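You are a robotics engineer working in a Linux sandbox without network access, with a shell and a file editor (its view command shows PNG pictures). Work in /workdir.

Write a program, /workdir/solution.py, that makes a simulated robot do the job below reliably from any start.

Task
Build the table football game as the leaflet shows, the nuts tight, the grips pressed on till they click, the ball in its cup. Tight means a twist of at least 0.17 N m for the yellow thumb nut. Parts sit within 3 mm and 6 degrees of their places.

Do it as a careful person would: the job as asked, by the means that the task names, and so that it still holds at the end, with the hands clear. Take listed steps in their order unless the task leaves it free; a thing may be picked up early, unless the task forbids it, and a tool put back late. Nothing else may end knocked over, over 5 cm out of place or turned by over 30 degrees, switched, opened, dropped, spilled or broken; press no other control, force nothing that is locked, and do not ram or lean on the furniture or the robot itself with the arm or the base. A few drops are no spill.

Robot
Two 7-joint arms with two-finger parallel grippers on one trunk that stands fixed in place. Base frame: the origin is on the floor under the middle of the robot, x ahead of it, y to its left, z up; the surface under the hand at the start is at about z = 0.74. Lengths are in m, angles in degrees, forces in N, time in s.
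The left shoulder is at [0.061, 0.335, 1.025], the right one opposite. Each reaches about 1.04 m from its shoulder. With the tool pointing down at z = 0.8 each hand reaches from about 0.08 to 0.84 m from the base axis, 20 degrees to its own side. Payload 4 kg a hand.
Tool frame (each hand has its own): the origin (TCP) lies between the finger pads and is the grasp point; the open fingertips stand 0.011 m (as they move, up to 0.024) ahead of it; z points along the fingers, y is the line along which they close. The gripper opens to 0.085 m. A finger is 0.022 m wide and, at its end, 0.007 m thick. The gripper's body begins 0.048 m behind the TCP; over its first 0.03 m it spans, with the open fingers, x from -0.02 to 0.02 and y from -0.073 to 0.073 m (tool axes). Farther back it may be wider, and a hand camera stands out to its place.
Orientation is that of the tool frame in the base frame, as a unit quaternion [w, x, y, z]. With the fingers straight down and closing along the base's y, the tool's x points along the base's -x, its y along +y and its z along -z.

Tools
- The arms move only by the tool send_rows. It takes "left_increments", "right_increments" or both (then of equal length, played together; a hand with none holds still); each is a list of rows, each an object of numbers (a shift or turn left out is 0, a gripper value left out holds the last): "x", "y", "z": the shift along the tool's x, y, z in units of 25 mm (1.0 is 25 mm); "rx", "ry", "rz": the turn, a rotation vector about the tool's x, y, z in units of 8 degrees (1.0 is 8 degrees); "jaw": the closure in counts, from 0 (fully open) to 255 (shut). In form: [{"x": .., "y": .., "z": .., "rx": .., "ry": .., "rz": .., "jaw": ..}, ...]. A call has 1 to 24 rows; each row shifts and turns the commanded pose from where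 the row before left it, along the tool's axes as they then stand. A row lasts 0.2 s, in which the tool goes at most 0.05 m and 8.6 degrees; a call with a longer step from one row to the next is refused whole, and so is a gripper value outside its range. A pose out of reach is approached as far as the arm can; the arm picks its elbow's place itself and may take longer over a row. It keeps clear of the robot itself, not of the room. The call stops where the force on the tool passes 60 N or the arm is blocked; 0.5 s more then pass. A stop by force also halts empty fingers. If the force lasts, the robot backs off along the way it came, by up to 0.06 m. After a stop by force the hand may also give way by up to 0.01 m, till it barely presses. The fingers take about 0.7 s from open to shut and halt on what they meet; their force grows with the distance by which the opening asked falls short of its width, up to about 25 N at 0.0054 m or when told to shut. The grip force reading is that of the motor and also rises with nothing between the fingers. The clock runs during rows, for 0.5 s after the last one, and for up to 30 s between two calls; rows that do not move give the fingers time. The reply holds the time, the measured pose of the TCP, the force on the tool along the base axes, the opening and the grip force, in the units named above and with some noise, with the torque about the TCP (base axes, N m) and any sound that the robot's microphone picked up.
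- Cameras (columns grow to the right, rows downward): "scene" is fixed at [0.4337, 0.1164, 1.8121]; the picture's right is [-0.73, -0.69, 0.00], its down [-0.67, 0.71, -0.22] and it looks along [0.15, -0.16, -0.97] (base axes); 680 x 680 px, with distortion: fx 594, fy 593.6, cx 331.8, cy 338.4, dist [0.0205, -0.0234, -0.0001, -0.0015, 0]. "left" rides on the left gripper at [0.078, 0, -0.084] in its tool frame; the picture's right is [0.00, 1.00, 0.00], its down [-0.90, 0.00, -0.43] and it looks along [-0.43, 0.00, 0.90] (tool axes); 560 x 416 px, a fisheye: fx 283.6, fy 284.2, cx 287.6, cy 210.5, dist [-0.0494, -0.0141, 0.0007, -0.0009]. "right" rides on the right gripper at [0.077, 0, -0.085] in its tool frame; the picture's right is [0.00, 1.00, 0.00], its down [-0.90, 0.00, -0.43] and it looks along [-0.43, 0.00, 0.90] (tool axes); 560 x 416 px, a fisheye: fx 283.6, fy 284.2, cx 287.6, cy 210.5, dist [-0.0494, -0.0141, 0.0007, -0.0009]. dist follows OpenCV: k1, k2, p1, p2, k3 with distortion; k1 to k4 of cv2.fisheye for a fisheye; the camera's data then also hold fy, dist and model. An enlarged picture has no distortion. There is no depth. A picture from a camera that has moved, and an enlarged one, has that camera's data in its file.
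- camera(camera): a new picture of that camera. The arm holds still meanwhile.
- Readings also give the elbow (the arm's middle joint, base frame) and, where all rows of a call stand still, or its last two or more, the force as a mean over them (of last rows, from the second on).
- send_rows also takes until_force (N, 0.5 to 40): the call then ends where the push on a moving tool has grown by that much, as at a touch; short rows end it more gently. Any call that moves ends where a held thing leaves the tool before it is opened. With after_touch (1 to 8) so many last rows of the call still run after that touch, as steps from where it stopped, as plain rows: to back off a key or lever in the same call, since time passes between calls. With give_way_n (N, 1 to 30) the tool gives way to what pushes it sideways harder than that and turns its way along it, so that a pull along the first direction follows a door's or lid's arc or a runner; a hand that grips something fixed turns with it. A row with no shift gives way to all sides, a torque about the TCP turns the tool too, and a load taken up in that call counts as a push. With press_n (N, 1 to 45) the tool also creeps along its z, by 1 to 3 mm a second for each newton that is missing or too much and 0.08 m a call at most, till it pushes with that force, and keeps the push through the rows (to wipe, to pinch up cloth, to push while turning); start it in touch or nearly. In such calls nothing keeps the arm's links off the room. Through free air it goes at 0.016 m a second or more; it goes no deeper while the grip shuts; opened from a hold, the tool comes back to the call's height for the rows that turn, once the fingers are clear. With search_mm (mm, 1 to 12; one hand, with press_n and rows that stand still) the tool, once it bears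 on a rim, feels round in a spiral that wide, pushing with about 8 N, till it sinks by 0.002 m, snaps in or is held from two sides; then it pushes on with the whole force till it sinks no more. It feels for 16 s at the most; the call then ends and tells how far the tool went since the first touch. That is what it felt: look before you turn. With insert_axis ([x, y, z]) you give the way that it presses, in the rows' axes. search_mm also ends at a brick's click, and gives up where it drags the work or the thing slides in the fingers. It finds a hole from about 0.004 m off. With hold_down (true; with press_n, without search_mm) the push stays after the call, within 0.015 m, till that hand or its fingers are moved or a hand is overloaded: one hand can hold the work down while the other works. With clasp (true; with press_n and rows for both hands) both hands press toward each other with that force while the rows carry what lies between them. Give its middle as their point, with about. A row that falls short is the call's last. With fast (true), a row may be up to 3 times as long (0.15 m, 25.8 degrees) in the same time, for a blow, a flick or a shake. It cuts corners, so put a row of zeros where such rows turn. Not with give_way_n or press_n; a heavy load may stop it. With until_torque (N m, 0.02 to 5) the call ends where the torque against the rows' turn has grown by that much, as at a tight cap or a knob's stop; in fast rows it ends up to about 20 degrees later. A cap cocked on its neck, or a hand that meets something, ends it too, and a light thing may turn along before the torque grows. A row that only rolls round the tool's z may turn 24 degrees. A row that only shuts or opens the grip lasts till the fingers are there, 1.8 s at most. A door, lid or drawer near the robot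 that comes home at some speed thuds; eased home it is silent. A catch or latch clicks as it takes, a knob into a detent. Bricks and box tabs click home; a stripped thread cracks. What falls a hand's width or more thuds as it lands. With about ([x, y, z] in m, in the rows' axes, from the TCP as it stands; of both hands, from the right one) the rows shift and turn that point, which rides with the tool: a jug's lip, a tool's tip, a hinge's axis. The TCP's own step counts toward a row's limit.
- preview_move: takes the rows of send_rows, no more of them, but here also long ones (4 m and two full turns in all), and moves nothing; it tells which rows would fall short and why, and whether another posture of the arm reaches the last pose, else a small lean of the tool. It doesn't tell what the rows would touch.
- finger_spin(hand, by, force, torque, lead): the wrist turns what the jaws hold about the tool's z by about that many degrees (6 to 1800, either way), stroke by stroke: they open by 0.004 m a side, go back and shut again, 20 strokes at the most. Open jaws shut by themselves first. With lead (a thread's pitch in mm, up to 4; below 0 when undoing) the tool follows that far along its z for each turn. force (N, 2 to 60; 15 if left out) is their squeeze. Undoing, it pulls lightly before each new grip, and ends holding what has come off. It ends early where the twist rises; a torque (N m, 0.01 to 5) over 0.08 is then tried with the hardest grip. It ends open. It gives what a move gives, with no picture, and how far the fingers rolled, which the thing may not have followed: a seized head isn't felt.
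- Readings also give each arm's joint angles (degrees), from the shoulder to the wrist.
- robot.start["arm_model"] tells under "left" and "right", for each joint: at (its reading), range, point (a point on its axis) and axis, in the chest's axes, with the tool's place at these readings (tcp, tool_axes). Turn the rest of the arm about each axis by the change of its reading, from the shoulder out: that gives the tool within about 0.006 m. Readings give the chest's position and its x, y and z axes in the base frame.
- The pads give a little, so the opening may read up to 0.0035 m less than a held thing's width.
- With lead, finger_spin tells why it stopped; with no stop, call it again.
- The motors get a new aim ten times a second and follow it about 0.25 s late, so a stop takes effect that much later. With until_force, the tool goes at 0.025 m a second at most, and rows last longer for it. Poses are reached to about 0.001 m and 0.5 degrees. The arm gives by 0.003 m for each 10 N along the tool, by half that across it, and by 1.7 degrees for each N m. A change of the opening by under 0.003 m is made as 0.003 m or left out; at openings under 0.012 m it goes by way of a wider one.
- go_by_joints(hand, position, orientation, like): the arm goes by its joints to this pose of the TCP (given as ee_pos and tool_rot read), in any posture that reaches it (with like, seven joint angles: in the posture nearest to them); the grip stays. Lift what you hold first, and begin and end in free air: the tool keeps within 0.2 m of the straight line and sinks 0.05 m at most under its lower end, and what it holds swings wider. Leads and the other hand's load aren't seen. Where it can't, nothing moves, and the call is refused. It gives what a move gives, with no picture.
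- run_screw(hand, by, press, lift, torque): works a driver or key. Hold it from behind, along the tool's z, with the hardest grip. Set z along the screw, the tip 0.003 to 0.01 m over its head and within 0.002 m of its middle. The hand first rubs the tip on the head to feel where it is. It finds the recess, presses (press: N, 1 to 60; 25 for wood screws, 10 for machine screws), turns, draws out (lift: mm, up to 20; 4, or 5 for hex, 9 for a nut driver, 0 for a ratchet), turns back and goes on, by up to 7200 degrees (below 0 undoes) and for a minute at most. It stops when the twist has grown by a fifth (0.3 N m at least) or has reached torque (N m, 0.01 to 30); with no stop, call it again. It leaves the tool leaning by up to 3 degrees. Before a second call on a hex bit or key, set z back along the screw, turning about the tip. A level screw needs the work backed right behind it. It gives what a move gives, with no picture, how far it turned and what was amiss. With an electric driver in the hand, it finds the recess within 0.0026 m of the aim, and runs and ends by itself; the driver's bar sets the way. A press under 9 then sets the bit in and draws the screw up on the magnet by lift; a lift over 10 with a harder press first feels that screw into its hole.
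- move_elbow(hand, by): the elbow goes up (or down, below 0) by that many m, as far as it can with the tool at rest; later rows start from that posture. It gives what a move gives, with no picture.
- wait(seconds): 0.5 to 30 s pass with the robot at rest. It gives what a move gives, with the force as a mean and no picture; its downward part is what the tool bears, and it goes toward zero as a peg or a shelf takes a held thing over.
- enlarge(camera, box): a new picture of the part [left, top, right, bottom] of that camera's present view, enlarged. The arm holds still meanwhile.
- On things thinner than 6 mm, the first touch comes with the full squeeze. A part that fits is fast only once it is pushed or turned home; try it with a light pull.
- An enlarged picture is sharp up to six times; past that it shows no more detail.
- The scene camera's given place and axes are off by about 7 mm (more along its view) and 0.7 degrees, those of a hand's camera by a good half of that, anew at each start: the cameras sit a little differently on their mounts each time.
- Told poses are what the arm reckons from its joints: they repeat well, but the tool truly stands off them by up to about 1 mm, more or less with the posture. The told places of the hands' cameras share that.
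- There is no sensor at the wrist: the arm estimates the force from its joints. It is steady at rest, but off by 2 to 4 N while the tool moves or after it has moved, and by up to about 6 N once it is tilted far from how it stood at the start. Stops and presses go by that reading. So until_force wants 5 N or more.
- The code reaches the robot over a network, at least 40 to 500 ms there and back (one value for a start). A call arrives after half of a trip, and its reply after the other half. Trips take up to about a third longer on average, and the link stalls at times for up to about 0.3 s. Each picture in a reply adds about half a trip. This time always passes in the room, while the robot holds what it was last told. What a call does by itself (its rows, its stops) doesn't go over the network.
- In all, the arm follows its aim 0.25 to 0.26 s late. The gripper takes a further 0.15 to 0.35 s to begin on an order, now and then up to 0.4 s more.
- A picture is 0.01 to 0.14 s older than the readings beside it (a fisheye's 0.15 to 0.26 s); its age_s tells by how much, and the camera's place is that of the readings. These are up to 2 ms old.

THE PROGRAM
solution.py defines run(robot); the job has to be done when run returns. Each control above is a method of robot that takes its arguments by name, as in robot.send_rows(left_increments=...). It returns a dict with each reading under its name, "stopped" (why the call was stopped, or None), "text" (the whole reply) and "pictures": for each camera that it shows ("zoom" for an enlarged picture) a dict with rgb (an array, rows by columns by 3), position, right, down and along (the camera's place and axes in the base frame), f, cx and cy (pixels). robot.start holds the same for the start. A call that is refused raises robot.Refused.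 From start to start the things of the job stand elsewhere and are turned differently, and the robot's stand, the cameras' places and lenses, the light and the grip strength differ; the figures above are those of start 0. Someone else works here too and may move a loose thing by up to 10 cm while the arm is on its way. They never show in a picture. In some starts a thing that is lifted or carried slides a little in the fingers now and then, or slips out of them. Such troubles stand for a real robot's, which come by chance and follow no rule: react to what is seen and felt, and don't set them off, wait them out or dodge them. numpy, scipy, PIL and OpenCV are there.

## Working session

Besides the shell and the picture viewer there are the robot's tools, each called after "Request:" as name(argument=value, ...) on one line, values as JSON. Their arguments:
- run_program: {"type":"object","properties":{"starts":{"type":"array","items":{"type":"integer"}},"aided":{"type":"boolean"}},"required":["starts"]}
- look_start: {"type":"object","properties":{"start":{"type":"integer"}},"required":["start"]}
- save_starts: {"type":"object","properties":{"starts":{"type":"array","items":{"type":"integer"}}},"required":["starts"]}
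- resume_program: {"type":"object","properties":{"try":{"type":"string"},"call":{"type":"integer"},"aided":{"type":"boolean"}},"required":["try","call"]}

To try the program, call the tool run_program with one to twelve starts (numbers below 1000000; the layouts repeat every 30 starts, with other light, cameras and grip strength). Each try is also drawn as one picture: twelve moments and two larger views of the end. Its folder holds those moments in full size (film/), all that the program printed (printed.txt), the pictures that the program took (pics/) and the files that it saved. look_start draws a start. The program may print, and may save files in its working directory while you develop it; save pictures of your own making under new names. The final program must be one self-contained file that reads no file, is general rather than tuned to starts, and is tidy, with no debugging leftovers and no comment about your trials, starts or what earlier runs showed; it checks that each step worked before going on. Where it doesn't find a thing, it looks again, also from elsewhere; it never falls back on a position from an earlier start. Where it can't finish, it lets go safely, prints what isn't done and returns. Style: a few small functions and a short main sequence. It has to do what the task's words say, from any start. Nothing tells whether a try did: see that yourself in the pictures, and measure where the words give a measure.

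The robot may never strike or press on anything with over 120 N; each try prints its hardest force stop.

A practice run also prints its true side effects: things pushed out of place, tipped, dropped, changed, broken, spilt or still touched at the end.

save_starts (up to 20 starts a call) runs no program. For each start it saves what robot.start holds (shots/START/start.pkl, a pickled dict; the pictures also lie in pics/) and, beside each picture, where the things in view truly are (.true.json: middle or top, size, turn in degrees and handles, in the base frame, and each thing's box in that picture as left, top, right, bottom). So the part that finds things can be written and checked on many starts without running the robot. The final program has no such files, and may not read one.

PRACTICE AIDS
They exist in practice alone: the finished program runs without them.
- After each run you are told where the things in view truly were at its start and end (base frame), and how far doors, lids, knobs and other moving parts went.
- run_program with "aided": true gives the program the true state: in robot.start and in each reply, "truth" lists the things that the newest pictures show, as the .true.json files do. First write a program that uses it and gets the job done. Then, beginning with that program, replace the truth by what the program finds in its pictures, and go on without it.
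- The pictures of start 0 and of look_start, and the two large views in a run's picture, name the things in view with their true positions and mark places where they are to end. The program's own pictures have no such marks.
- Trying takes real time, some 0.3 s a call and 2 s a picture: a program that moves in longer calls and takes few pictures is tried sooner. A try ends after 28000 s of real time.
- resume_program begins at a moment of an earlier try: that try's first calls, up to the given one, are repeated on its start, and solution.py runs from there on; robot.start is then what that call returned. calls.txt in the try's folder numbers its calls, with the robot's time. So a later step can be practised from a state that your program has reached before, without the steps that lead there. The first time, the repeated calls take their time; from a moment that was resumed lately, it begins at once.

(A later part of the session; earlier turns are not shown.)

```bash
cd /workdir/dev; cat a_base.py b_vision.py
```

```text
import numpy as np
import cv2
from scipy.spatial.transform import Rotation

TABLE = 0.74
UP = np.array([0.0, 0.0, 1.0])


# ---------------------------------------------------------------- poses (4 x 4 matrices)

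def shift(x=0.0, y=0.0, z=0.0):
    pose = np.eye(4)
    pose[:3, 3] = x, y, z
    return pose


def turn(x=0.0, y=0.0, z=0.0):
    """The pose of a rotation vector given in degrees."""
    pose = np.eye(4)
    pose[:3, :3] = cv2.Rodrigues(np.radians(np.array([x, y, z], float)))[0]
    return pose


def inv(pose):
    return np.linalg.inv(pose)


def apply(pose, points):
    return np.asarray(points, float) @ pose[:3, :3].T + pose[:3, 3]


def rotvec(pose):
    return Rotation.from_matrix(pose[:3, :3]).as_rotvec(degrees=True)


def wrap(angle, period=360.0):
    return (angle + period / 2) % period - period / 2


def slant(pose):
    """The rotation vector that takes the pose's z axis off the vertical."""
    axis = pose[:3, 2] * np.sign(pose[2, 2])
    across = np.cross(UP, axis)
    return across * np.degrees(np.arccos(min(1.0, axis[2]))) / max(np.linalg.norm(across), 1e-9)


def heading(pose):
    """Where the pose's x axis points once it is set upright."""
    upright = turn(*-slant(pose)) @ pose
    return np.degrees(np.arctan2(upright[1, 0], upright[0, 0]))


def downward(point, yaw=0.0, lean=0.0):
    """A tool pose with the fingers down, the camera toward yaw, the wrist leaning that way."""
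    return shift(*point) @ turn(z=yaw) @ turn(y=lean) @ turn(x=180)


def gap(a, b):
    return np.linalg.norm(a[:3, 3] - b[:3, 3]), np.linalg.norm(rotvec(inv(a) @ b))


# ---------------------------------------------------------------- arms

class Arm:
    def __init__(self, robot, side):
        self.robot, self.side = robot, side
        self.sign = 1 if side == "left" else -1
        model, start = robot.start["arm_model"][side], robot.start
        chest = shift(*start["chest position"])
        chest[:3, :3] = np.transpose(start["chest axes"])
        self.points = apply(chest, model["point"])
        self.axes = np.array(model["axis"]) @ chest[:3, :3].T
        self.zero, self.limits = np.array(model["at"]), np.array(model["range"])
        self.shoulder = self.points[1]
        self.take(start)
        self.home = self.aim = self.pose
        self.lens = start["pictures"][side]
        self.camera = inv(self.pose) @ camera_pose(self.lens)
        self.balance, self.mount = np.ones(3), np.eye(4)
        self.load, self.held = None, None

    def take(self, reply):
        self.reply = reply
        w, x, y, z = reply[self.side + "_tool_rot"]
        self.pose = shift(*reply[self.side + "_ee_pos"])
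        self.pose[:3, :3] = Rotation.from_quat([x, y, z, w]).as_matrix()
        self.joints = np.array(reply[self.side + "_joint angles"])
        self.force = np.array(reply[self.side + "_force"])
        self.opening = reply[self.side + "_opening"]
        return reply

    def forward(self, joints):
        """The tool's pose at these joint angles, and its Jacobian."""
        chain, points, axes = np.eye(4), [], []
        for point, axis, angle in zip(self.points, self.axes, joints - self.zero):
            points.append(apply(chain, point))
            axes.append(chain[:3, :3] @ axis)
            link = turn(*axis * angle)
            link[:3, 3] = point - link[:3, :3] @ point
            chain = chain @ link
        pose = chain @ self.home
        return pose, np.vstack([np.cross(axes, pose[:3, 3] - points).T, np.transpose(axes)])

    def posture(self, pose, bend=22.0, margin=8.0):
        """Joint angles with the elbow up and a little out that reach the pose, or None."""
        wrist = apply(pose, [0, 0, -0.31]) - self.shoulder
        if not 0.3 < np.linalg.norm(wrist) < 0.735:
            return None
        bearing = np.degrees(np.arctan2(wrist[1], wrist[0]))
        roll = self.sign * wrap(bearing - heading(pose))
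        joints = np.array([-self.sign * bearing - 10, 45, -20, 65, 15, 75, roll])
        free = [0, 1, 3, 4, 5, 6]
        for _ in range(30):
            now, jacobian = self.forward(joints)
            error = np.r_[pose[:3, 3] - now[:3, 3], np.radians(rotvec(pose @ inv(now)))]
            if np.abs(error).max() < 2e-4:
                joints = wrap(joints)
                inside = (joints > self.limits[:, 0] + margin) & (joints < self.limits[:, 1] - margin)
                return joints if inside.all() and joints[3] > bend else None
            step = np.degrees(np.linalg.lstsq(jacobian[:, free], error, rcond=1e-3)[0])
            joints[free] += step * min(1, 20 / np.abs(step).max())
        return None

    def rows(self, target, step, swing=8.0):
        """Rows along a straight line, turning the way round that the wrist allows."""
        start = self.aim
        spin = wrap(heading(target) - heading(start))
        if abs(spin) > 45 and (joints := self.posture(target, 0, 0)) is not None:
            wanted = -self.sign * (joints - self.joints)[[0, 6]].sum()
            spin = wanted + wrap(spin - wanted)
        way, lean = target[:3, 3] - start[:3, 3], slant(target) - slant(start)
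        count = int(max(1, np.ceil(np.linalg.norm(way) / step), np.ceil((abs(spin) + np.linalg.norm(lean)) / swing)))
        rows, last = [], start
        for part in np.arange(1, count + 1) / count:
            pose = turn(*slant(start) + lean * part) @ downward([0, 0, 0], heading(start) + spin * part)
            pose[:3, 3] = start[:3, 3] + way * part
            change, last = inv(last) @ pose, pose
            values = np.r_[change[:3, 3] / 0.025, rotvec(change) / 8]
            rows.append(dict(zip(("x", "y", "z", "rx", "ry", "rz"), values.tolist())))
        return rows

    def send(self, rows, **options):
        return self.take(self.robot.send_rows(**{self.side + "_increments": rows}, **options))

    def move(self, *targets, step=0.045, **options):
        """Go through the poses in straight lines; tells whether the last was reached."""
        rows = []
        for target in targets:
            rows += self.rows(target, step)
            self.aim = target
        rows += [] if options else [{}, {}]
        for first in range(0, len(rows), 24):
            if self.send(rows[first:first + 24], **options)["stopped"]:
                break
        if not self.reply["stopped"] and not self.arrived():
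            self.send([{}] * 8)
        if self.reply["stopped"] or not self.arrived():
            self.aim = self.pose
            return False
        return True

    def arrived(self):
        distance, angle = gap(self.pose, self.aim)
        return distance < 0.005 and angle < 2.5

    def swing(self, target):
        """Go by the joints, into the usual posture."""
        x, y, z, w = Rotation.from_matrix(target[:3, :3]).as_quat()
        self.take(self.robot.go_by_joints(hand=self.side, position=target[:3, 3].tolist(),
                                          orientation=[w, x, y, z], like=self.posture(target, 0, 0).tolist()))
        self.aim = target

    def trim(self, target):
        """Take out what is left between the tool and a pose that it has nearly reached."""
        for _ in range(2):
            distance, angle = gap(self.pose, target)
            if distance > 0.0003 or angle > 0.1:
                self.move(target @ inv(self.pose) @ self.aim)

    def push(self, way):
        """Shift the aim, however far the tool follows it."""
        target = shift(*way) @ self.aim
        self.send(self.rows(target, 0.002) + [{}])
        self.aim = self.pose if self.reply["stopped"] else target

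    def heard(self, *sounds):
        return any(sound in line for line in self.reply["text"].splitlines() if line.startswith("heard") for sound in sounds)

    def jaws(self, opening):
        """Open or shut to so many mm."""
        self.send([{"jaw": int(np.clip(round((85.3 - opening) / 0.334), 0, 255))}])


# ---------------------------------------------------------------- pictures and model fitting

COLOURS = ["table", "red", "blue", "green", "yellow", "dark", "white", "wood", "brown", "hidden"]


def tint(rgb, colour):
    """How much each pixel is of this colour: about 1 if it is, about 0 on the table."""
    r, g, b = np.moveaxis(rgb, -1, 0)
    total = r + g + b + 0.12
    if colour == "red":
        return np.clip(3.0 * (r - g - np.maximum(g - b, 0)) / total, 0, 1)
    if colour == "blue":
        return np.clip(4.5 * (b - np.maximum(r, g)) / total, 0, 1)
    if colour == "green":
        return np.clip(5.0 * (g - np.maximum(r, b)) / total, 0, 1)
    if colour == "yellow":
        return np.clip(4.0 * (np.minimum(r, g) - b) / total, 0, 1)
    if colour == "wood":
        return np.clip(7.0 * (np.minimum(r, 1.2 * g) - b) / total, 0, 1)
    if colour == "table":
        return np.clip(2.0 - 60.0 * (rgb.max(-1) - rgb.min(-1)) / total, 0, 1) * (total > 1.3)
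    if colour == "white":
        return np.clip(1.5 - 4.0 * (rgb.max(-1) - rgb.min(-1)) / total, 0, 1) * np.clip(total - 0.5, 0, 1)
    return np.clip(0.9 - 1.1 * rgb.max(-1) + np.clip(5.0 * (b - r) / total, -0.3, 0.4), 0, 1)


class View:
    """An enlarged picture, in units of the table's colour, with its camera's pose."""

    def __init__(self, picture, balance, mount, blind=()):
        self.rgb = (picture["rgb"] / balance).astype(np.float32)
        self.focal, self.centre = picture["f"], np.array([picture["cx"], picture["cy"]])
        self.pose = camera_pose(picture) @ mount
        self.blind = list(blind)
        self.rgb /= np.percentile(self.rgb.mean(2)[self.draw([]) == 0], 80)

    def project(self, points):
        local = apply(inv(self.pose), points)
        return local[..., :2] / np.maximum(local[..., 2:], 0.01) * self.focal + self.centre

    def ground(self, pixels, height):
        """Where these pixels' rays meet a level plane."""
        flat = (np.asarray(pixels, float) - self.centre) / self.focal
        rays = np.concatenate([flat, np.ones_like(flat[..., :1])], -1) @ self.pose[:3, :3].T
        return self.pose[:3, 3] + rays * (height - self.pose[2, 3]) / np.minimum(rays[..., 2:], -0.01)

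    def draw(self, solids):
        """A picture of colour numbers, higher solids over lower ones."""
        labels = np.zeros(self.rgb.shape[:2], np.uint8)
        for colour, corners in sorted(list(solids) + self.blind, key=lambda solid: solid[1][:, 2].max()):
            hull = cv2.convexHull(np.clip(self.project(corners) * 8, -1e5, 1e5).astype(np.int32))
            cv2.fillConvexPoly(labels, hull, COLOURS.index(colour), shift=3)
        return labels

    def outline(self, solids, around=()):
        """Points on the visible colour borders of the solids, their normals in the picture and colours."""
        labels = self.draw(list(solids) + list(around))
        points, normals, colours = [], [], []
        for colour, corners in solids:
            pixels = self.project(corners)
            ring = cv2.convexHull(pixels.astype(np.float32), returnPoints=False)[:, 0]
            sides = pixels[np.roll(ring, -1)] - pixels[ring]
            lengths = np.linalg.norm(sides, axis=1) + 1e-9
            ends = np.cumsum(lengths)
            along = np.arange(min(2, ends[-1] / 2), ends[-1], max(4, ends[-1] / 600))
            side = np.searchsorted(ends, along)
            part = (1 - (ends[side] - along) / lengths[side])[:, None]
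            points.append(corners[ring[side]] * (1 - part) + corners[np.roll(ring, -1)[side]] * part)
            normals.append(sides[side, ::-1] * [1, -1] / lengths[side, None])
            colours.append(np.full(len(side), COLOURS.index(colour)))
        points, normals, colours = map(np.concatenate, (points, normals, colours))
        pixels = self.project(points)
        inner, outer, further = (sample(labels, pixels + normals * reach, cv2.INTER_NEAREST)
                                 for reach in (-1.0, 2.0, 4.0))
        hidden = COLOURS.index("hidden")
        keep = (inner == colours) & (outer != colours) & (colours != hidden) & (further != hidden)
        keep &= ((pixels > 4) & (pixels < np.array(labels.shape[::-1]) - 5)).all(1)
        return points[keep], normals[keep], colours[keep]

    def edges(self, points, normals, colours, reach):
        """How far along its normal the picture has each border, and whether it has one."""
        steps = np.arange(-reach - 3, reach + 4)
        strips = sample(self.rgb, self.project(points)[:, None] + normals[:, None] * steps[:, None])
        match = np.zeros(strips.shape[:2])
        for number in np.unique(colours):
            match[colours == number] = tint(strips[colours == number], COLOURS[number])
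        drop = np.maximum(match[:, :-4], match[:, 1:-3]) - np.minimum(match[:, 3:-1], match[:, 4:])
        places = steps[2:-2]
        best = np.argmax(drop * (1 - 0.3 * np.abs(places) / (reach + 1)), 1)
        slope = np.linalg.norm(strips[:, 3:-1] - strips[:, 1:-3], axis=2)
        weight = slope ** 3 * (np.abs(places - places[best, None]) <= 2) * (drop > 0.5 * drop.max(1)[:, None]) + 1e-12
        return weight @ places / weight.sum(1), drop[np.arange(len(best)), best] > 0.25

    def agreement(self, solids, around=()):
        """The share of the solids' outline that lies on an edge of the picture."""
        points, normals, colours = self.outline(solids, around)
        if len(points) == 0:
            return 0.0
        reach = 0.0006 * self.focal / np.median(apply(inv(self.pose), points)[:, 2])
        miss, found = self.edges(points, normals, colours, int(2 * reach) + 2)
        return np.mean(found / (1 + (miss / reach) ** 4))


def table_colour(view):
    """The commonest hue among the brighter pixels that look at the table."""
    places = np.mgrid[0.46:0.86:0.005, -0.6:0.75:0.005, TABLE:1:1].reshape(3, -1).T
    pixels = view.project(places)
    colours = sample(view.rgb, pixels[((pixels > 0) & (pixels < len(view.rgb) - 1)).all(1)]) + 1e-3
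    colours = colours[(colours[:, 1] > np.percentile(colours[:, 1], 40)) & (colours.max(1) < 0.99 * view.rgb.max())]
    hues = colours / colours[:, 1:2]
    hue = np.median(hues, 0)
    for reach in (0.15, 0.08, 0.04):
        hue = hues[np.linalg.norm(hues - hue, axis=1) < reach].mean(0)
    return hue


def camera_pose(picture):
    pose = shift(*picture["position"])
    pose[:3, :3] = Rotation.from_matrix(np.c_[picture["right"], picture["down"], picture["along"]]).as_matrix()
    return pose


def sample(image, pixels, mode=cv2.INTER_LINEAR):
    grid = pixels.reshape(len(pixels), -1, 2).astype(np.float32)
    values = cv2.remap(image, grid, None, mode, borderMode=cv2.BORDER_REPLICATE)
    return values.reshape(pixels.shape[:-1] + image.shape[2:])


def placed(solids, pose):
    return [(colour, apply(pose, corners)) for colour, corners in solids]


def nudge(change):
    return shift(*change[:3]) @ turn(*np.degrees(change[3:6]))


def fit(views, solids, guess, freedom, around=(), search=0.006, mount_freedom=None):
    """The pose near the guess at which the solids' outline lies on the pictures' edges.

    freedom says how far the pose may stray along and about its own axes (mm, degrees). Gives the
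    pose, the share of the outline that was found, and the shift of the camera if that is let free.
    """
    units = np.repeat([1e-3, np.pi / 180], 3)
    stiffness = 1 / (np.r_[freedom, mount_freedom or [1e-6] * 6] * np.tile(units, 2)) ** 2
    change, told, share = np.zeros(12), [view.pose for view in views], 0.0
    for stage in (1, 0.7, 0.4, 0.2, 0.1, 0.1):
        pose = guess @ nudge(change)
        slopes, misses, reaches, total = [], [], [], 0
        for view, camera in zip(views, told):
            view.pose = camera @ nudge(change[6:])
            points, normals, colours = view.outline(placed(solids, pose), around)
            total += len(points)
            if len(points) == 0:
                continue
            seen = apply(inv(view.pose), points)
            reach = int(np.clip(stage * search * view.focal / np.median(seen[:, 2]), 3, 60))
            miss, found = view.edges(points, normals, colours, reach)
            pull = np.c_[normals, -(normals * seen[:, :2]).sum(1) / seen[:, 2]] * view.focal / seen[:, 2:]
            own = pull @ (inv(pose) @ view.pose)[:3, :3].T
            slope = np.c_[own, np.cross(apply(inv(pose), points), own), -pull, -np.cross(seen, pull)]
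            slopes.append(slope[found]), misses.append(miss[found]), reaches.append(np.full(found.sum(), reach))
        if sum(map(len, misses)) < 8:
            return guess, 0.0, np.eye(4)
        slope, miss, reach = map(np.concatenate, (slopes, misses, reaches))
        step = np.zeros(12)
        for softness in (1.0, 0.6, 0.4, 0.3, 0.3):
            weight = 0.4 / (1 + ((miss - slope @ step) / (softness * reach)) ** 2) ** 2
            step = np.linalg.solve(slope.T * weight @ slope + np.diag(stiffness),
                                   slope.T * weight @ miss - stiffness * change)
        change += step
        share = np.sum(np.abs(miss - slope @ step) < 0.6 * reach) / total
    return guess @ nudge(change), share, nudge(change[6:])
```

```bash
cd /workdir/dev; cat c_models.py d_find.py
```

```text
# ---------------------------------------------------------------- the parts (convex solids, in mm)

def mm(x=0.0, y=0.0, z=0.0, yaw=0.0):
    return shift(x / 1000, y / 1000, z / 1000) @ turn(z=yaw)


def box(colour, x, y, z):
    return colour, np.array([[a, b, c] for a in x for b in y for c in z]) / 1000


def lathe(colour, profile, at=(0, 0, 0), axis=2, sides=20):
    """A round solid from pairs of (place along the axis, radius)."""
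    angles = (np.arange(sides) + 0.5) * 2 * np.pi / sides
    rings = [np.c_[radius * np.cos(angles), radius * np.sin(angles), np.full(sides, place)]
             for place, radius in profile]
    return colour, (np.roll(np.vstack(rings), axis - 2, axis=1) + at) / 1000


def cabinet_shape():
    """x points to the blue goal, the cup hangs on the -y side."""
    solids = [box("wood", (-181, 181), (-92, 92), (0, 11.9)), box("green", (-140, 140), (-80, 80), (12,)),
              lathe("white", [(12.01, 25.9)], sides=32), lathe("green", [(12.02, 23.6)], sides=32),
              box("white", (-1.1, 1.1), (-80, 80), (12.03,)), lathe("dark", [(42, 13.5), (54, 13.5)], (0, -108, 0))]
    for side, colour in ((-1, "red"), (1, "blue")):
        solids += [box("white", (side * 109, side * 140), (-37.3, 37.3), (12.01,)),
                   box(colour, (side * 111.4, side * 138.4), (-35, 35), (12.02,)),
                   box("wood", (-152, 152), (side * 80, side * 92), (12, 64))]
        for half in (-1, 1):
            solids += [box("wood", (side * 140, side * 152), (half * 31.5, half * 92), (12, 64)),
                       lathe("hidden", [(64, 3), (88, 3)], (side * 130, half * 86, 0), sides=8),
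                       lathe("hidden", [(64, 3), (76, 3)], (side * 146, half * 52, 0), sides=8)]
    return solids


def goal_shape(colour):
    """The mouth is at -x."""
    solids = [box(colour, (-21, 21), (-30.5, 30.5), (40, 52)), box(colour, (18, 21), (-30.5, 30.5), (0, 52)),
              box("hidden", (-20, 18), (-27, 27), (2, 40))]
    for side in (-1, 1):
        solids += [box(colour, x, (side * 27.5, side * y), (0, 52))
                   for x, y in (((-21, 21), 30.5), ((-21, -18), 37), ((-5, -2), 37))]
    return solids


def rod_shape(colour, men):
    """The coloured tip is at +x."""
    solids = [lathe("dark", [(side * 58, 6), (side * 62, 6)], axis=0, sides=12) for side in (-1, 1)]
    solids += [lathe("hidden", [(-112, 3), (117, 3)], axis=0, sides=12), lathe(colour, [(117, 3.1), (132.5, 3.1)], axis=0, sides=12)]
    for x in men:
        solids += [lathe(colour, [(5, 3.5), (9, 4.9), (13, 4.9), (16, 2.5)], (x, 0, 0), sides=10),
                   box(colour, (x - 7.25, x + 7.25), (-5, 5), (-12, 5)), box("white", (x - 6, x + 6), (-4, 4), (-23, -12)),
                   box(colour, (x - 4, x + 4), (-3.5, 3.5), (-35, -23)), box(colour, (x - 5.5, x + 5.5), (-4, 4), (-43, -35))]
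    return solids


def rack_shape():
    return [box("brown", (-88, 88), (-87, 87), (0, 8)), box("brown", (-88, -78), (-87, 87), (8, 58)),
            box("brown", (78, 88), (-87, 87), (8, 58)), lathe("dark", [(42, 13.3), (54, 13.3)], (-102, 0, 0))]


def rail_shape():
    return [box("dark", (-152, 152), (-7, 7), (0, 12))]


def nut_shape():
    return [lathe("yellow", [(0, 7.5), (4, 7.5)]), lathe("yellow", [(4, 12), (14, 12)])]


def grip_shape(colour):
    """The bore is at -x, the closed and chamfered end at +x."""
    return [lathe(colour, [(-25, 10), (21, 10), (25, 8)], axis=0, sides=8)]


def bar_shape(colour):
    solids = [lathe(colour, [(-6.3, 5), (-4.3, 7), (4.3, 7), (6.3, 5)], (13.5 * bead, 0, 27), 0, 12) for bead in range(-2, 3)]
    for side in (-1, 1):
        solids += [lathe("hidden", [(0, 6.8), (34, 6.8)], (side * 52, 0, 0)), lathe("dark", [(34, 7), (35, 7)], (side * 52, 0, 0))]
    return solids


def ball_shape():
    return [lathe("white", [(9.5 * np.sin(a), 9.5 * np.cos(a)) for a in np.radians(np.arange(-80, 81, 16))])]


def fingertip(opening):
    """How far the fingertips stand ahead of the TCP (mm)."""
    return 24.3 - 57.15 * (1 - np.sqrt(1 - (opening / 114.3 - 0.0976) ** 2))


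def hand_shape(opening):
    """The gripper in the tool frame."""
    tip, face = fingertip(opening), opening / 2
    solids = [box("hidden", (-20, 20), (-45, 45), (-78, -48))]
    for side in (-1, 1):
        for width, corners in ((11, ((face, tip), (face + 7, tip), (face + 13, tip - 14), (face + 13, tip - 38), (face, tip - 38))),
                               (14, ((face + 13, tip - 28), (face + 32, tip - 46), (face + 2, tip - 46), (face + 2, tip - 36))),
                               (20, ((face + 32, tip - 46), (face + 2, tip - 42), (8, -55), (66 + face / 6, -55)))):
            solids.append(("hidden", np.array([[x, side * y, z] for x in (-width, width) for y, z in corners]) / 1000))
    return solids


def hand_points(opening):
    """Points spread over the gripper and its camera, for finding how near it comes to things."""
    parts = np.linspace(0, 1, 7)[:, None, None, None]
    solids = hand_shape(opening) + [box("hidden", (40, 100), (-25, 25), (-110, -70)), box("hidden", (-45, 45), (-45, 45), (-78,))]
    return np.vstack([(parts * corners[:, None] + (1 - parts) * corners).reshape(-1, 3) for _, corners in solids])


class Part:
    """A thing on the table.

    rest: the height of its origin when it lies there; period: the turn after which it looks alike;
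    pinches: (point, way of the pads, width, how far the fingertips reach past the point);
    seats: where it may end, in the cabinet's frame.
    """

    def __init__(self, name, shape, rest=0.0, period=360, pinches=(), seats=(), side="right"):
        self.name, self.kind, self.shape, self.side = name, name.split()[-1], shape, side
        self.rest, self.period, self.pinches, self.seats = rest / 1000, period, pinches, seats
        self.pose, self.seat = None, None

    def solids(self):
        return [] if self.pose is None else placed(self.shape, self.pose)


def kit():
    """The game's parts in the order in which the leaflet mounts them."""
    ends = {"red": (-1, 180), "blue": (1, 0)}
    rods = [("red", "defence", -97.5), ("blue", "attack", -32.5), ("red", "attack", 32.5), ("blue", "defence", 97.5)]
    parts = [Part(f"{colour} goal", goal_shape(colour), seats=[mm(157.5 * end, 0, 12, yaw)],
                  pinches=[((12, 0, 42), 0, 61, 12), ((-11.5, 0, 42), 0, 74, 12),
                           ((0, 24, 42), 90, 42, 12), ((0, -24, 42), 90, 42, 12)]) for colour, (end, yaw) in ends.items()]
    for colour, role, x in rods:
        men, holds = ((-48, 0, 48), (24, -24)) if role == "attack" else ((-30, 30), (0,))
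        parts.append(Part(f"{colour} {role} rod", rod_shape(colour, men), 55.5, side="left",
                          pinches=[((hold, 0, 0), 0, 6, 7) for hold in holds], seats=[mm(x, 0, ROD, 90 * ends[colour][0])]))
    parts += [Part("top rail", rail_shape(), period=180, side="left", seats=[mm(0, y, 64) for y in (-86, 86)],
                   pinches=[((x, 0, 6), 0, 14, 4) for x in (-60, 60)]) for _ in range(2)]
    parts += [Part("thumb nut", nut_shape(), period=30, pinches=[((0, 0, 9), 0, 24, 4.5)],
                   seats=[mm(x, y, 76) for x in (-130, 130) for y in (-86, 86)]) for _ in range(4)]
    parts += [Part(f"{colour} grip", grip_shape(colour), 9.25, pinches=[((4, 0, 0), 0, 18.5, 6)],
                   seats=[mm(x, 138 * end, ROD, 90 * end) for team, _, x in rods if team == colour])
              for colour, (end, _) in ends.items() for _ in range(2)]
    parts += [Part(f"{colour} score bar", bar_shape(colour), period=180, pinches=[((0, 0, 27), 0, 14, 7)],
                   seats=[mm(146 * end, 0, 64, 90)]) for colour, (end, _) in ends.items()]
    return parts + [Part("small ball", ball_shape(), 55.5, 30, [((0, 0, 0), 0, 19, 1)], [mm(0, -108, 55.5)], "left")]


ROD = 58.5


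# ---------------------------------------------------------------- finding things

CELL = 0.002


def footprint(solids, low, size):
    """The height of the solids over each cell of a grid."""
    heights = np.zeros(size, np.float32)
    for _, corners in sorted(solids, key=lambda solid: solid[1][:, 2].max()):
        cells = np.round((corners[:, :2] - low)[:, ::-1] / CELL * 8).astype(np.int32)
        cv2.fillConvexPoly(heights, cv2.convexHull(cells), corners[:, 2].max(), shift=3)
    return heights


def stamp(solids, yaw):
    """The cells that the solids cover when turned, round their origin."""
    half = int(max(np.linalg.norm(corners[:, :2], axis=1).max() for _, corners in solids) / CELL) + 5
    return (footprint(placed(solids, shift(z=1) @ turn(z=yaw)), -half * CELL, (2 * half + 1,) * 2) > 0).astype(np.uint8)


def grown(grid, by):
    return cv2.dilate(grid, cv2.getStructuringElement(cv2.MORPH_ELLIPSE, (2 * round(by / CELL) + 1,) * 2))


class Plan:
    """What several views show of a rectangle of the table, as seen from straight above."""

    def __init__(self, views, low, high):
        self.views, self.low = views, np.array(low, float)
        self.grid = np.stack(np.meshgrid(*(np.arange(a, b, CELL) for a, b in zip(low, high)), indexing="ij"), -1)
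        self.size = self.grid.shape[:2]
        self.masks = [cv2.erode((view.draw([]) == 0).astype(np.float32), None, iterations=3) for view in views]
        self.layers = {}

    def layer(self, colour, height):
        """How much each cell is of this colour at this height; steep views count most."""
        if (colour, height) not in self.layers:
            points = np.dstack([self.grid, np.full(self.size, height)])
            total, weights = 0.0, 1e-9
            for view, mask in zip(self.views, self.masks):
                pixels, rays = view.project(points), view.pose[:3, 3] - points
                seen = sample(mask, pixels) * ((pixels > 0) & (pixels < len(mask) - 1)).all(-1)
                weight = seen * (rays[..., 2] / np.linalg.norm(rays, axis=2)) ** 10
                total, weights = total + weight * tint(sample(view.rgb, pixels), colour), weights + weight
            self.layers[colour, height] = (total / weights).astype(np.float32)
        return self.layers[colour, height]

    def matches(self, part, allowed, count):
        """The likeliest resting poses of a part, by how well its colours fit from above."""
        colours = {colour for colour, _ in part.shape} & {"red", "blue", "green", "yellow", "dark"} or {"white"}
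        yaws = np.arange(0, part.period, np.clip(300 / len(stamp(part.shape, 0)), 2, 15))
        scores = np.zeros((len(yaws),) + self.size, np.float32)
        for colour in colours:
            solids = [solid for solid in part.shape if solid[0] == colour]
            level = np.median([0.8 * corners[:, 2].max() + 0.2 * corners[:, 2].min() for _, corners in solids])
            layer = self.layer(colour, round(TABLE + part.rest + level, 3))
            for score, yaw in zip(scores, yaws):
                inside = stamp(solids, yaw)
                ring = grown(inside, 0.006) - inside
                score += cv2.filter2D(layer, -1, inside / inside.sum() - ring / ring.sum()) / len(colours)
        best, poses = scores.max(0) * allowed, []
        while len(poses) < count and best.max() > 0.15:
            cell = np.unravel_index(best.argmax(), self.size)
            poses.append(shift(*self.grid[cell], TABLE + part.rest) @ turn(z=yaws[scores[:, cell[0], cell[1]].argmax()]))
            hull = [("hidden", np.vstack([corners for _, corners in placed(part.shape, poses[-1])]))]
            best[grown(footprint(hull, self.low, self.size), 0.008) > 0] = 0
        return poses


def likeness(views, solids, around):
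    """How well the views agree with the solids: their colour inside the outline, another just outside."""
    inside, outside = [[0.0]], [[0.0]]
    for view in views:
        labels = view.draw(list(solids) + list(around))
        own = np.where(view.draw(solids) == labels, labels, 0) * (view.draw(around) != labels)
        rim = cv2.dilate(own, None, iterations=4) * (labels == 0)
        for number in set(np.unique(own)) - {0, COLOURS.index("hidden"), COLOURS.index("brown")}:
            inside.append(tint(view.rgb[own == number], COLOURS[number]))
            outside.append(tint(view.rgb[rim == number], COLOURS[number]))
    return np.concatenate(inside).mean() - np.concatenate(outside).mean()
```

```bash
cd /workdir/dev; cat e_shop.py
```

```text
# ---------------------------------------------------------------- the work table

WIDE = [90, 0, 470, 380]
LOW, HIGH = np.array([0.28, -0.76]), np.array([1.06, 0.88])
SIZE = tuple(np.ceil((HIGH - LOW) / CELL).astype(int))
TRAVEL = TABLE + 0.19
FLAT = [6, 6, 0.01, 0.01, 0.01, 8]


class Trouble(Exception):
    pass


class Shop:
    """The arms, the parts and what is known of where they are."""

    def __init__(self, robot):
        self.robot = robot
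        self.arms = {side: Arm(robot, side) for side in ("left", "right")}
        self.parts = kit()
        self.cabinet = Part("cabinet", cabinet_shape())
        self.rack = Part("rack", rack_shape())
        self.top = np.ones(SIZE, np.uint8)
        self.backdrop = np.zeros(SIZE, np.float32)

    def solids(self, *but):
        return [solid for part in [self.cabinet, self.rack] + self.parts if part not in but for solid in part.solids()]

    def heights(self, *but):
        return np.maximum(footprint(self.solids(*but), LOW, SIZE), self.backdrop)

    def use(self, side):
        """The arm on that side, with the other one out of its way."""
        for arm in self.arms.values():
            if arm.side != side:
                park(arm)
        return self.arms[side]


def park(arm):
    rest = downward([0.38, 0.55 * arm.sign, 1.02])
    if gap(arm.pose, rest)[0] > 0.02:
        travel(arm, rest)


def travel(arm, target, level=TRAVEL):
    """Go to a pose over the top of everything."""
    over = [shift(z=max(0, level - pose[2, 3])) @ pose for pose in (arm.aim, target)]
    if arm.load is None and abs(arm.joints[2] + 20) > 25 and arm.posture(over[1], 0, 0) is not None:
        arm.move(over[0])
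        arm.swing(over[1])
        over = []
    if not arm.move(*over, target):
        show(arm, "SHORT")
        log(*over, target, arm.reply["text"][-600:])
        raise Trouble(arm.reply["stopped"] or f"the {arm.side} hand fell short")


def look(arm, box=WIDE):
    picture = arm.robot.enlarge(camera=arm.side, box=box)["pictures"]["zoom"]
    return View(picture, arm.balance, arm.mount, placed(hand_shape(1000 * arm.opening), arm.pose))


def framing(arm, solids, margin=25):
    """The square of the hand camera's fisheye picture that holds these solids."""
    points = apply(inv(arm.pose @ arm.camera @ arm.mount), np.vstack([corners for _, corners in solids]))
    across = np.linalg.norm(points[:, :2], axis=1, keepdims=True) + 1e-9
    angle = np.arctan2(across, points[:, 2:])
    pixels = points[:, :2] / across * angle * (1 + arm.lens["dist"][0] * angle ** 2) * arm.lens["f"]
    pixels = np.clip(pixels + [arm.lens["cx"], arm.lens["cy"]], [90, 0], [470, 380])
    size = int(np.clip(np.ptp(pixels, axis=0).max() + 2 * margin, 130, 380))
    left, top = np.clip((pixels.min(0) + pixels.max(0) - size) // 2, [90, 0], [470 - size, 380 - size]).astype(int).tolist()
    return [left, top, left + size, top + size]


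def cells(points):
    return tuple(np.clip(np.round((np.asarray(points)[..., :2] - LOW) / CELL).astype(int), 0, np.array(SIZE) - 1).T)


def settle(shop, part, views, guesses, search=0.008):
    """Fit the part at each guess, either way round; gives the best one's likeness and pose."""
    around, results = shop.solids(part), [(0.0, None)]
    for guess in guesses:
        for yaw in (0, 180) if part.kind in ("goal", "grip") else (0,):
            pose, share, _ = fit(views, part.shape, guess @ turn(z=yaw), FLAT, around, search)
            results.append((share * likeness(views, placed(part.shape, pose), around), pose))
    return max(results, key=lambda result: result[0])


def locate(shop, part, plan):
    """Find the part where the plan shows it and nothing else is known to be."""
    allowed = shop.top[cells(plan.grid)].T * (plan.grid[..., 0] < 0.96)
    if part.kind not in ("rod", "ball"):
        allowed = allowed * (grown(footprint(shop.solids(part), plan.low, plan.size), 0.004) == 0)
    quality, pose = settle(shop, part, plan.views, plan.matches(part, allowed, 3))
    log("locate", part.name, quality, pose)
    if quality > 0.15:
        part.pose = pose
    return quality > 0.15


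def scan(arm):
    """Views of this arm's half of the table."""
    views, middle = [], 0.1 if arm.side == "left" else 0.0
    for x, y, lean in ((0.5, 0.42, 0), (0.7, 0.42, -20), (0.7, 0.15, -20), (0.5, 0.12, 0)):
        travel(arm, downward([x, y * arm.sign + middle * (y > 0.3) * (x < 0.6), 1.0], 0, lean))
        views.append(look(arm))
    return views


def calibrate(shop, arm, views, spot):
    """Find how the camera sits on its mount, from views of the cabinet with the hand turned."""
    views = list(views)
    for aside, yaw in ((0, 120), (0, 30), (0, -60), (0.12, -120)):
        travel(arm, downward(np.add(spot, [0, aside * arm.sign, 0]), yaw * arm.sign))
        views.append(look(arm))
    for search in (0.012, 0.004):
        pose, share, change = fit(views, shop.cabinet.shape, shop.cabinet.pose, [10, 10, 0.1, 0.05, 0.05, 3],
                                  shop.solids(shop.cabinet), search, [5, 5, 5, 0.5, 0.5, 0.5])
        if share < 0.4:
            raise Trouble("the cabinet isn't clearly seen")
        shop.cabinet.pose, arm.mount = pose, arm.mount @ change
    log("calibrate", arm.side, share, pose, arm.mount)


def map_table(shop, plan):
    """The table top, and heights to keep over for what stands at its back."""
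    bare = cv2.morphologyEx((plan.layer("table", TABLE) > 0.6).astype(np.uint8), cv2.MORPH_OPEN, np.ones((7, 7)))
    outline = max(cv2.findContours(bare, cv2.RETR_EXTERNAL, cv2.CHAIN_APPROX_SIMPLE)[0], key=cv2.contourArea)
    shop.top = cv2.fillConvexPoly(np.zeros_like(bare), np.round(cv2.boxPoints(cv2.minAreaRect(outline))).astype(np.int32), 1)
    return bare


def find_loose(shop, plan):
    loose = [part for part in shop.parts if part.seat is None and (part.pose is None or part.rest < 0.05)]
    for part in loose:
        part.pose = None
    for part in sorted(loose, key=lambda part: ["rod", "ball", "bar", "goal", "rail", "grip", "nut"].index(part.kind)):
        locate(shop, part, plan)


def search(shop):
    views = scan(shop.use("left")) + scan(shop.use("right"))
    if shop.cabinet.pose is None:
        locate(shop, shop.cabinet, Plan(views, (0.35, -0.4), (0.96, 0.4)))
    find_loose(shop, Plan(views, LOW, HIGH))


def survey(shop):
    views = []
    for side in ("right", "left"):
        arm = shop.use(side)
        own = scan(arm)
        arm.balance = table_colour(own[1])
        for view in own:
            view.rgb /= arm.balance / arm.balance.mean()
        if shop.cabinet.pose is None and not locate(shop, shop.cabinet, Plan(own, (0.4, -0.3), (0.96, 0.4))):
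            raise Trouble("the cabinet isn't found")
        calibrate(shop, arm, own, [0.6, 0.03, 0.95])
        views += own
    plan = Plan(views, LOW, HIGH)
    bare = map_table(shop, plan)
    rods = [part for part in shop.parts if part.kind == "rod"]
    berths = [mm(0, y, 55.5, yaw) for y, yaw in ((-26, 180), (-66, 0), (66, 180), (26, 0))]
    men = [solid for rod, berth in zip(rods, berths) for solid in placed(rod.shape, berth) if solid[0] != "dark"]
    full = Part("rack", men)
    if not locate(shop, full, plan):
        raise Trouble("the rack isn't found")
    shop.rack.pose = full.pose
    for part, berth in zip(rods + shop.parts[-1:], berths + [mm(-102, 0, 55.5)]):
        part.pose = full.pose @ berth
    find_loose(shop, plan)
    strange = (1 - bare) * shop.top * (plan.grid[..., 0] > 0.82) * (grown(shop.heights(), 0.02) == 0)
    strange = cv2.morphologyEx(strange, cv2.MORPH_OPEN, np.ones((15, 15)))
    shop.backdrop = strange * (TABLE + 0.02 + 1.5 * CELL * cv2.distanceTransform(strange, cv2.DIST_L2, 3))
    return plan


# ---------------------------------------------------------------- choosing grasps and places

class Grasp:
    """The tool's pose in a part's frame, and the part's width there (mm)."""

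    def __init__(self, part, pinch, yaw, lean, roll=0):
        point, way, self.width, depth = pinch
        self.opening = min(85, self.width + 14)
        self.tool = mm(*point, way + yaw) @ turn(x=roll) @ turn(y=lean) @ turn(x=180) @ mm(z=depth - fingertip(self.width))
        corners = apply(self.tool, np.array([[x, 0, fingertip(self.width) - 4.5] for x in (-6.5, 6.5)]) / 1000)
        self.tool[2, 3] += max(0, 0.0062 - part.rest - corners[:, 2].min())
        self.effort = (abs(lean) + abs(roll)) / 30 + (way == 90 and part.kind == "goal")


def grasps(part, leans=(0,)):
    yaws = range(0, 360, 30 if part.period == 30 else 180)
    tilts = [(lean, 0) for lean in leans]
    tilts += [(0, roll * side) for roll in leans if roll for side in (-1, 1)] if part.kind == "bar" else []
    return [Grasp(part, pinch, yaw, lean, roll) for pinch in part.pinches for yaw in yaws for lean, roll in tilts]


class Room:
    """Rates poses of an arm by reach and by the room left round the fingers."""

    def __init__(self, shop, arm, *but):
        heights = shop.heights(*but)
        self.arm, self.layers = arm, [(grown(heights, by), cost) for by, cost in ((0, np.inf), (0.002, 6), (0.006, 2), (0.012, 0.5))]

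    def cost(self, pose, opening):
        joints = self.arm.posture(pose)
        if joints is None or self.arm.posture(pose @ shift(z=-0.1), 10, 4) is None:
            return np.inf
        points = apply(pose, hand_points(opening))
        tight = [cost for layer, cost in self.layers if (layer[cells(points)] > points[:, 2]).any()]
        return max(tight, default=0) + (joints[6] / 150) ** 4


def spots(shop, part, now, arm, keep_out):
    """Poses on the bare table within reach, the roomiest and nearest first."""
    free = shop.top * (shop.heights(part) == 0) * (1 - keep_out)
    room = np.minimum(cv2.distanceTransform(free.astype(np.uint8), cv2.DIST_L2, 3) * CELL, 0.04)
    grid = np.moveaxis(np.indices(SIZE), 0, -1) * CELL + LOW
    near = (np.linalg.norm(grid - arm.shoulder[:2], axis=2) < 0.66) * (grid[..., 1] * arm.sign > -0.05) * (np.abs(grid[..., 1]) < 0.58)
    distance, found = np.linalg.norm(grid - now[:2, 3], axis=2), []
    for turned in np.arange(-180, 180, 45) if part.period > 30 else [0]:
        yaw = heading(now) + turned
        around = cv2.erode(room, stamp(part.shape, yaw))
        score = np.where(near & (around > 0.012), around - 0.04 * distance - 2e-5 * abs(turned), -np.inf)
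        cell = np.unravel_index(score.argmax(), SIZE)
        if np.isfinite(score[cell]):
            found.append((score[cell], shift(*grid[cell], TABLE + part.rest) @ turn(z=yaw)))
    return [pose for _, pose in sorted(found, key=lambda spot: -spot[0])]


# ---------------------------------------------------------------- picking and putting

def check(arm, done, what):
    if not done:
        raise Trouble(f"{what} ({arm.reply['stopped'] or 'fell short'})")


def sidestep(arm):
    """Move the camera a little toward the shoulder, which also takes it out of a glare."""
    aside = arm.aim[:3, 1] * [1, 1, 0]
    arm.move(shift(*0.08 * aside * np.sign(aside @ (arm.shoulder - arm.aim[:3, 3])) + 0.01 * UP) @ arm.aim)


def inspect(shop, arm, part):
    """Look closely at where the part lies, twice if the first look is in doubt."""
    views, before = [], part.pose
    for needed in (0.4, 0.2):
        if views:
            sidestep(arm)
        views.append(look(arm, framing(arm, part.solids())))
        quality, pose = settle(shop, part, views, [part.pose], 0.005)
        log("inspect", part.name, quality, pose, gap(before, pose) if pose is not None else None)
        if quality > needed:
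            part.pose = pose
            return
    part.pose = None
    raise Trouble(f"the {part.name} isn't where it was")


def pick(shop, arm, part, grasp):
    arm.jaws(grasp.opening)
    travel(arm, part.pose @ grasp.tool @ shift(z=-0.09))
    planned = part.pose
    inspect(shop, arm, part)
    if gap(planned, part.pose)[1] > 90:
        raise Trouble(f"the {part.name} lies the other way round")
    tool = part.pose @ grasp.tool
    short = tool @ shift(z=-0.004 * (part.kind == "ball"))
    check(arm, arm.move(tool @ shift(z=-0.09), tool @ shift(z=-0.05)), f"no way to the {part.name}")
    if not arm.move(short, until_force=8):
        show(arm, "blocked")
        part.pose = None
        raise Trouble(f"no way down to the {part.name}")
    arm.trim(short)
    if part.kind == "ball":
        arm.jaws(23)
        arm.move(arm.aim @ shift(z=0.008), step=0.001, until_force=5)
        show(arm, "rim")
    arm.jaws(0)
    log("grasp", part.name, arm.opening, grasp.width)
    held, centred, part.pose = inv(arm.pose) @ part.pose, inv(grasp.tool), None
    if not -4.5 < 1000 * arm.opening - grasp.width < 2:
        raise Trouble(f"the fingers missed the {part.name}")
    arm.load, arm.held = part, shift(held[0, 3] - centred[0, 3], 0, held[2, 3] - centred[2, 3]) @ centred
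    check(arm, arm.move(shift(z=0.06) @ arm.aim), f"the {part.name} isn't lifted")
    inspect_hold(arm)


def inspect_hold(arm):
    """See whether the load has slid between the fingers, and allow for it."""
    shape = placed(arm.load.shape, arm.held)
    view = look(arm, framing(arm, placed(shape, arm.pose), 35))
    pose, share, _ = fit([view], shape, arm.pose, [4, 0.3, 1, 0.1, 3, 0.1], search=0.005)
    before, after = (view.agreement(placed(shape, at)) for at in (arm.pose, pose))
    log("hold", arm.load.name, before, after, likeness([view], placed(shape, pose), []), (inv(arm.pose) @ pose)[:3, 3] * 1000, rotvec(inv(arm.pose) @ pose), true_hold(arm))
    if after > before + 0.1:
        arm.held = inv(arm.pose) @ pose @ arm.held


def release(arm, opening):
    part, arm.load = arm.load, None
    part.pose = arm.pose @ arm.held
    arm.jaws(opening)
    arm.move(arm.aim @ shift(z=-0.06))


def set_down(shop, arm, pose):
    part = arm.load
    travel(arm, shift(z=0.06) @ pose @ inv(arm.held))
    arm.move(shift(z=-0.006) @ pose @ inv(arm.held), until_force=6)
    show(arm, "set down")
    release(arm, min(85, 1000 * arm.opening + 14))
    part.pose = pose


def relocate(shop, part, keep_out, suits=lambda pose: True):
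    """Move a part to a free spot where it is easy to take."""
    arm = shop.use(part.side)
    room = Room(shop, arm, part)
    options = [(room.cost(part.pose @ grasp.tool, grasp.opening) + grasp.effort, grasp) for grasp in grasps(part, (0, -15, -30, -45))]
    options = sorted((option for option in options if option[0] < np.inf), key=lambda option: option[0])
    for spot in filter(suits, spots(shop, part, part.pose, arm, keep_out)):
        cost, grasp = min(((cost + room.cost(spot @ grasp.tool, grasp.opening), grasp) for cost, grasp in options[:12]),
                          key=lambda option: option[0], default=(np.inf, None))
        if cost < np.inf:
            log("relocate", part.name, cost, grasp.tool, spot)
            pick(shop, arm, part, grasp)
            return set_down(shop, arm, spot)
    raise Trouble(f"the {part.name} can't be moved")
```

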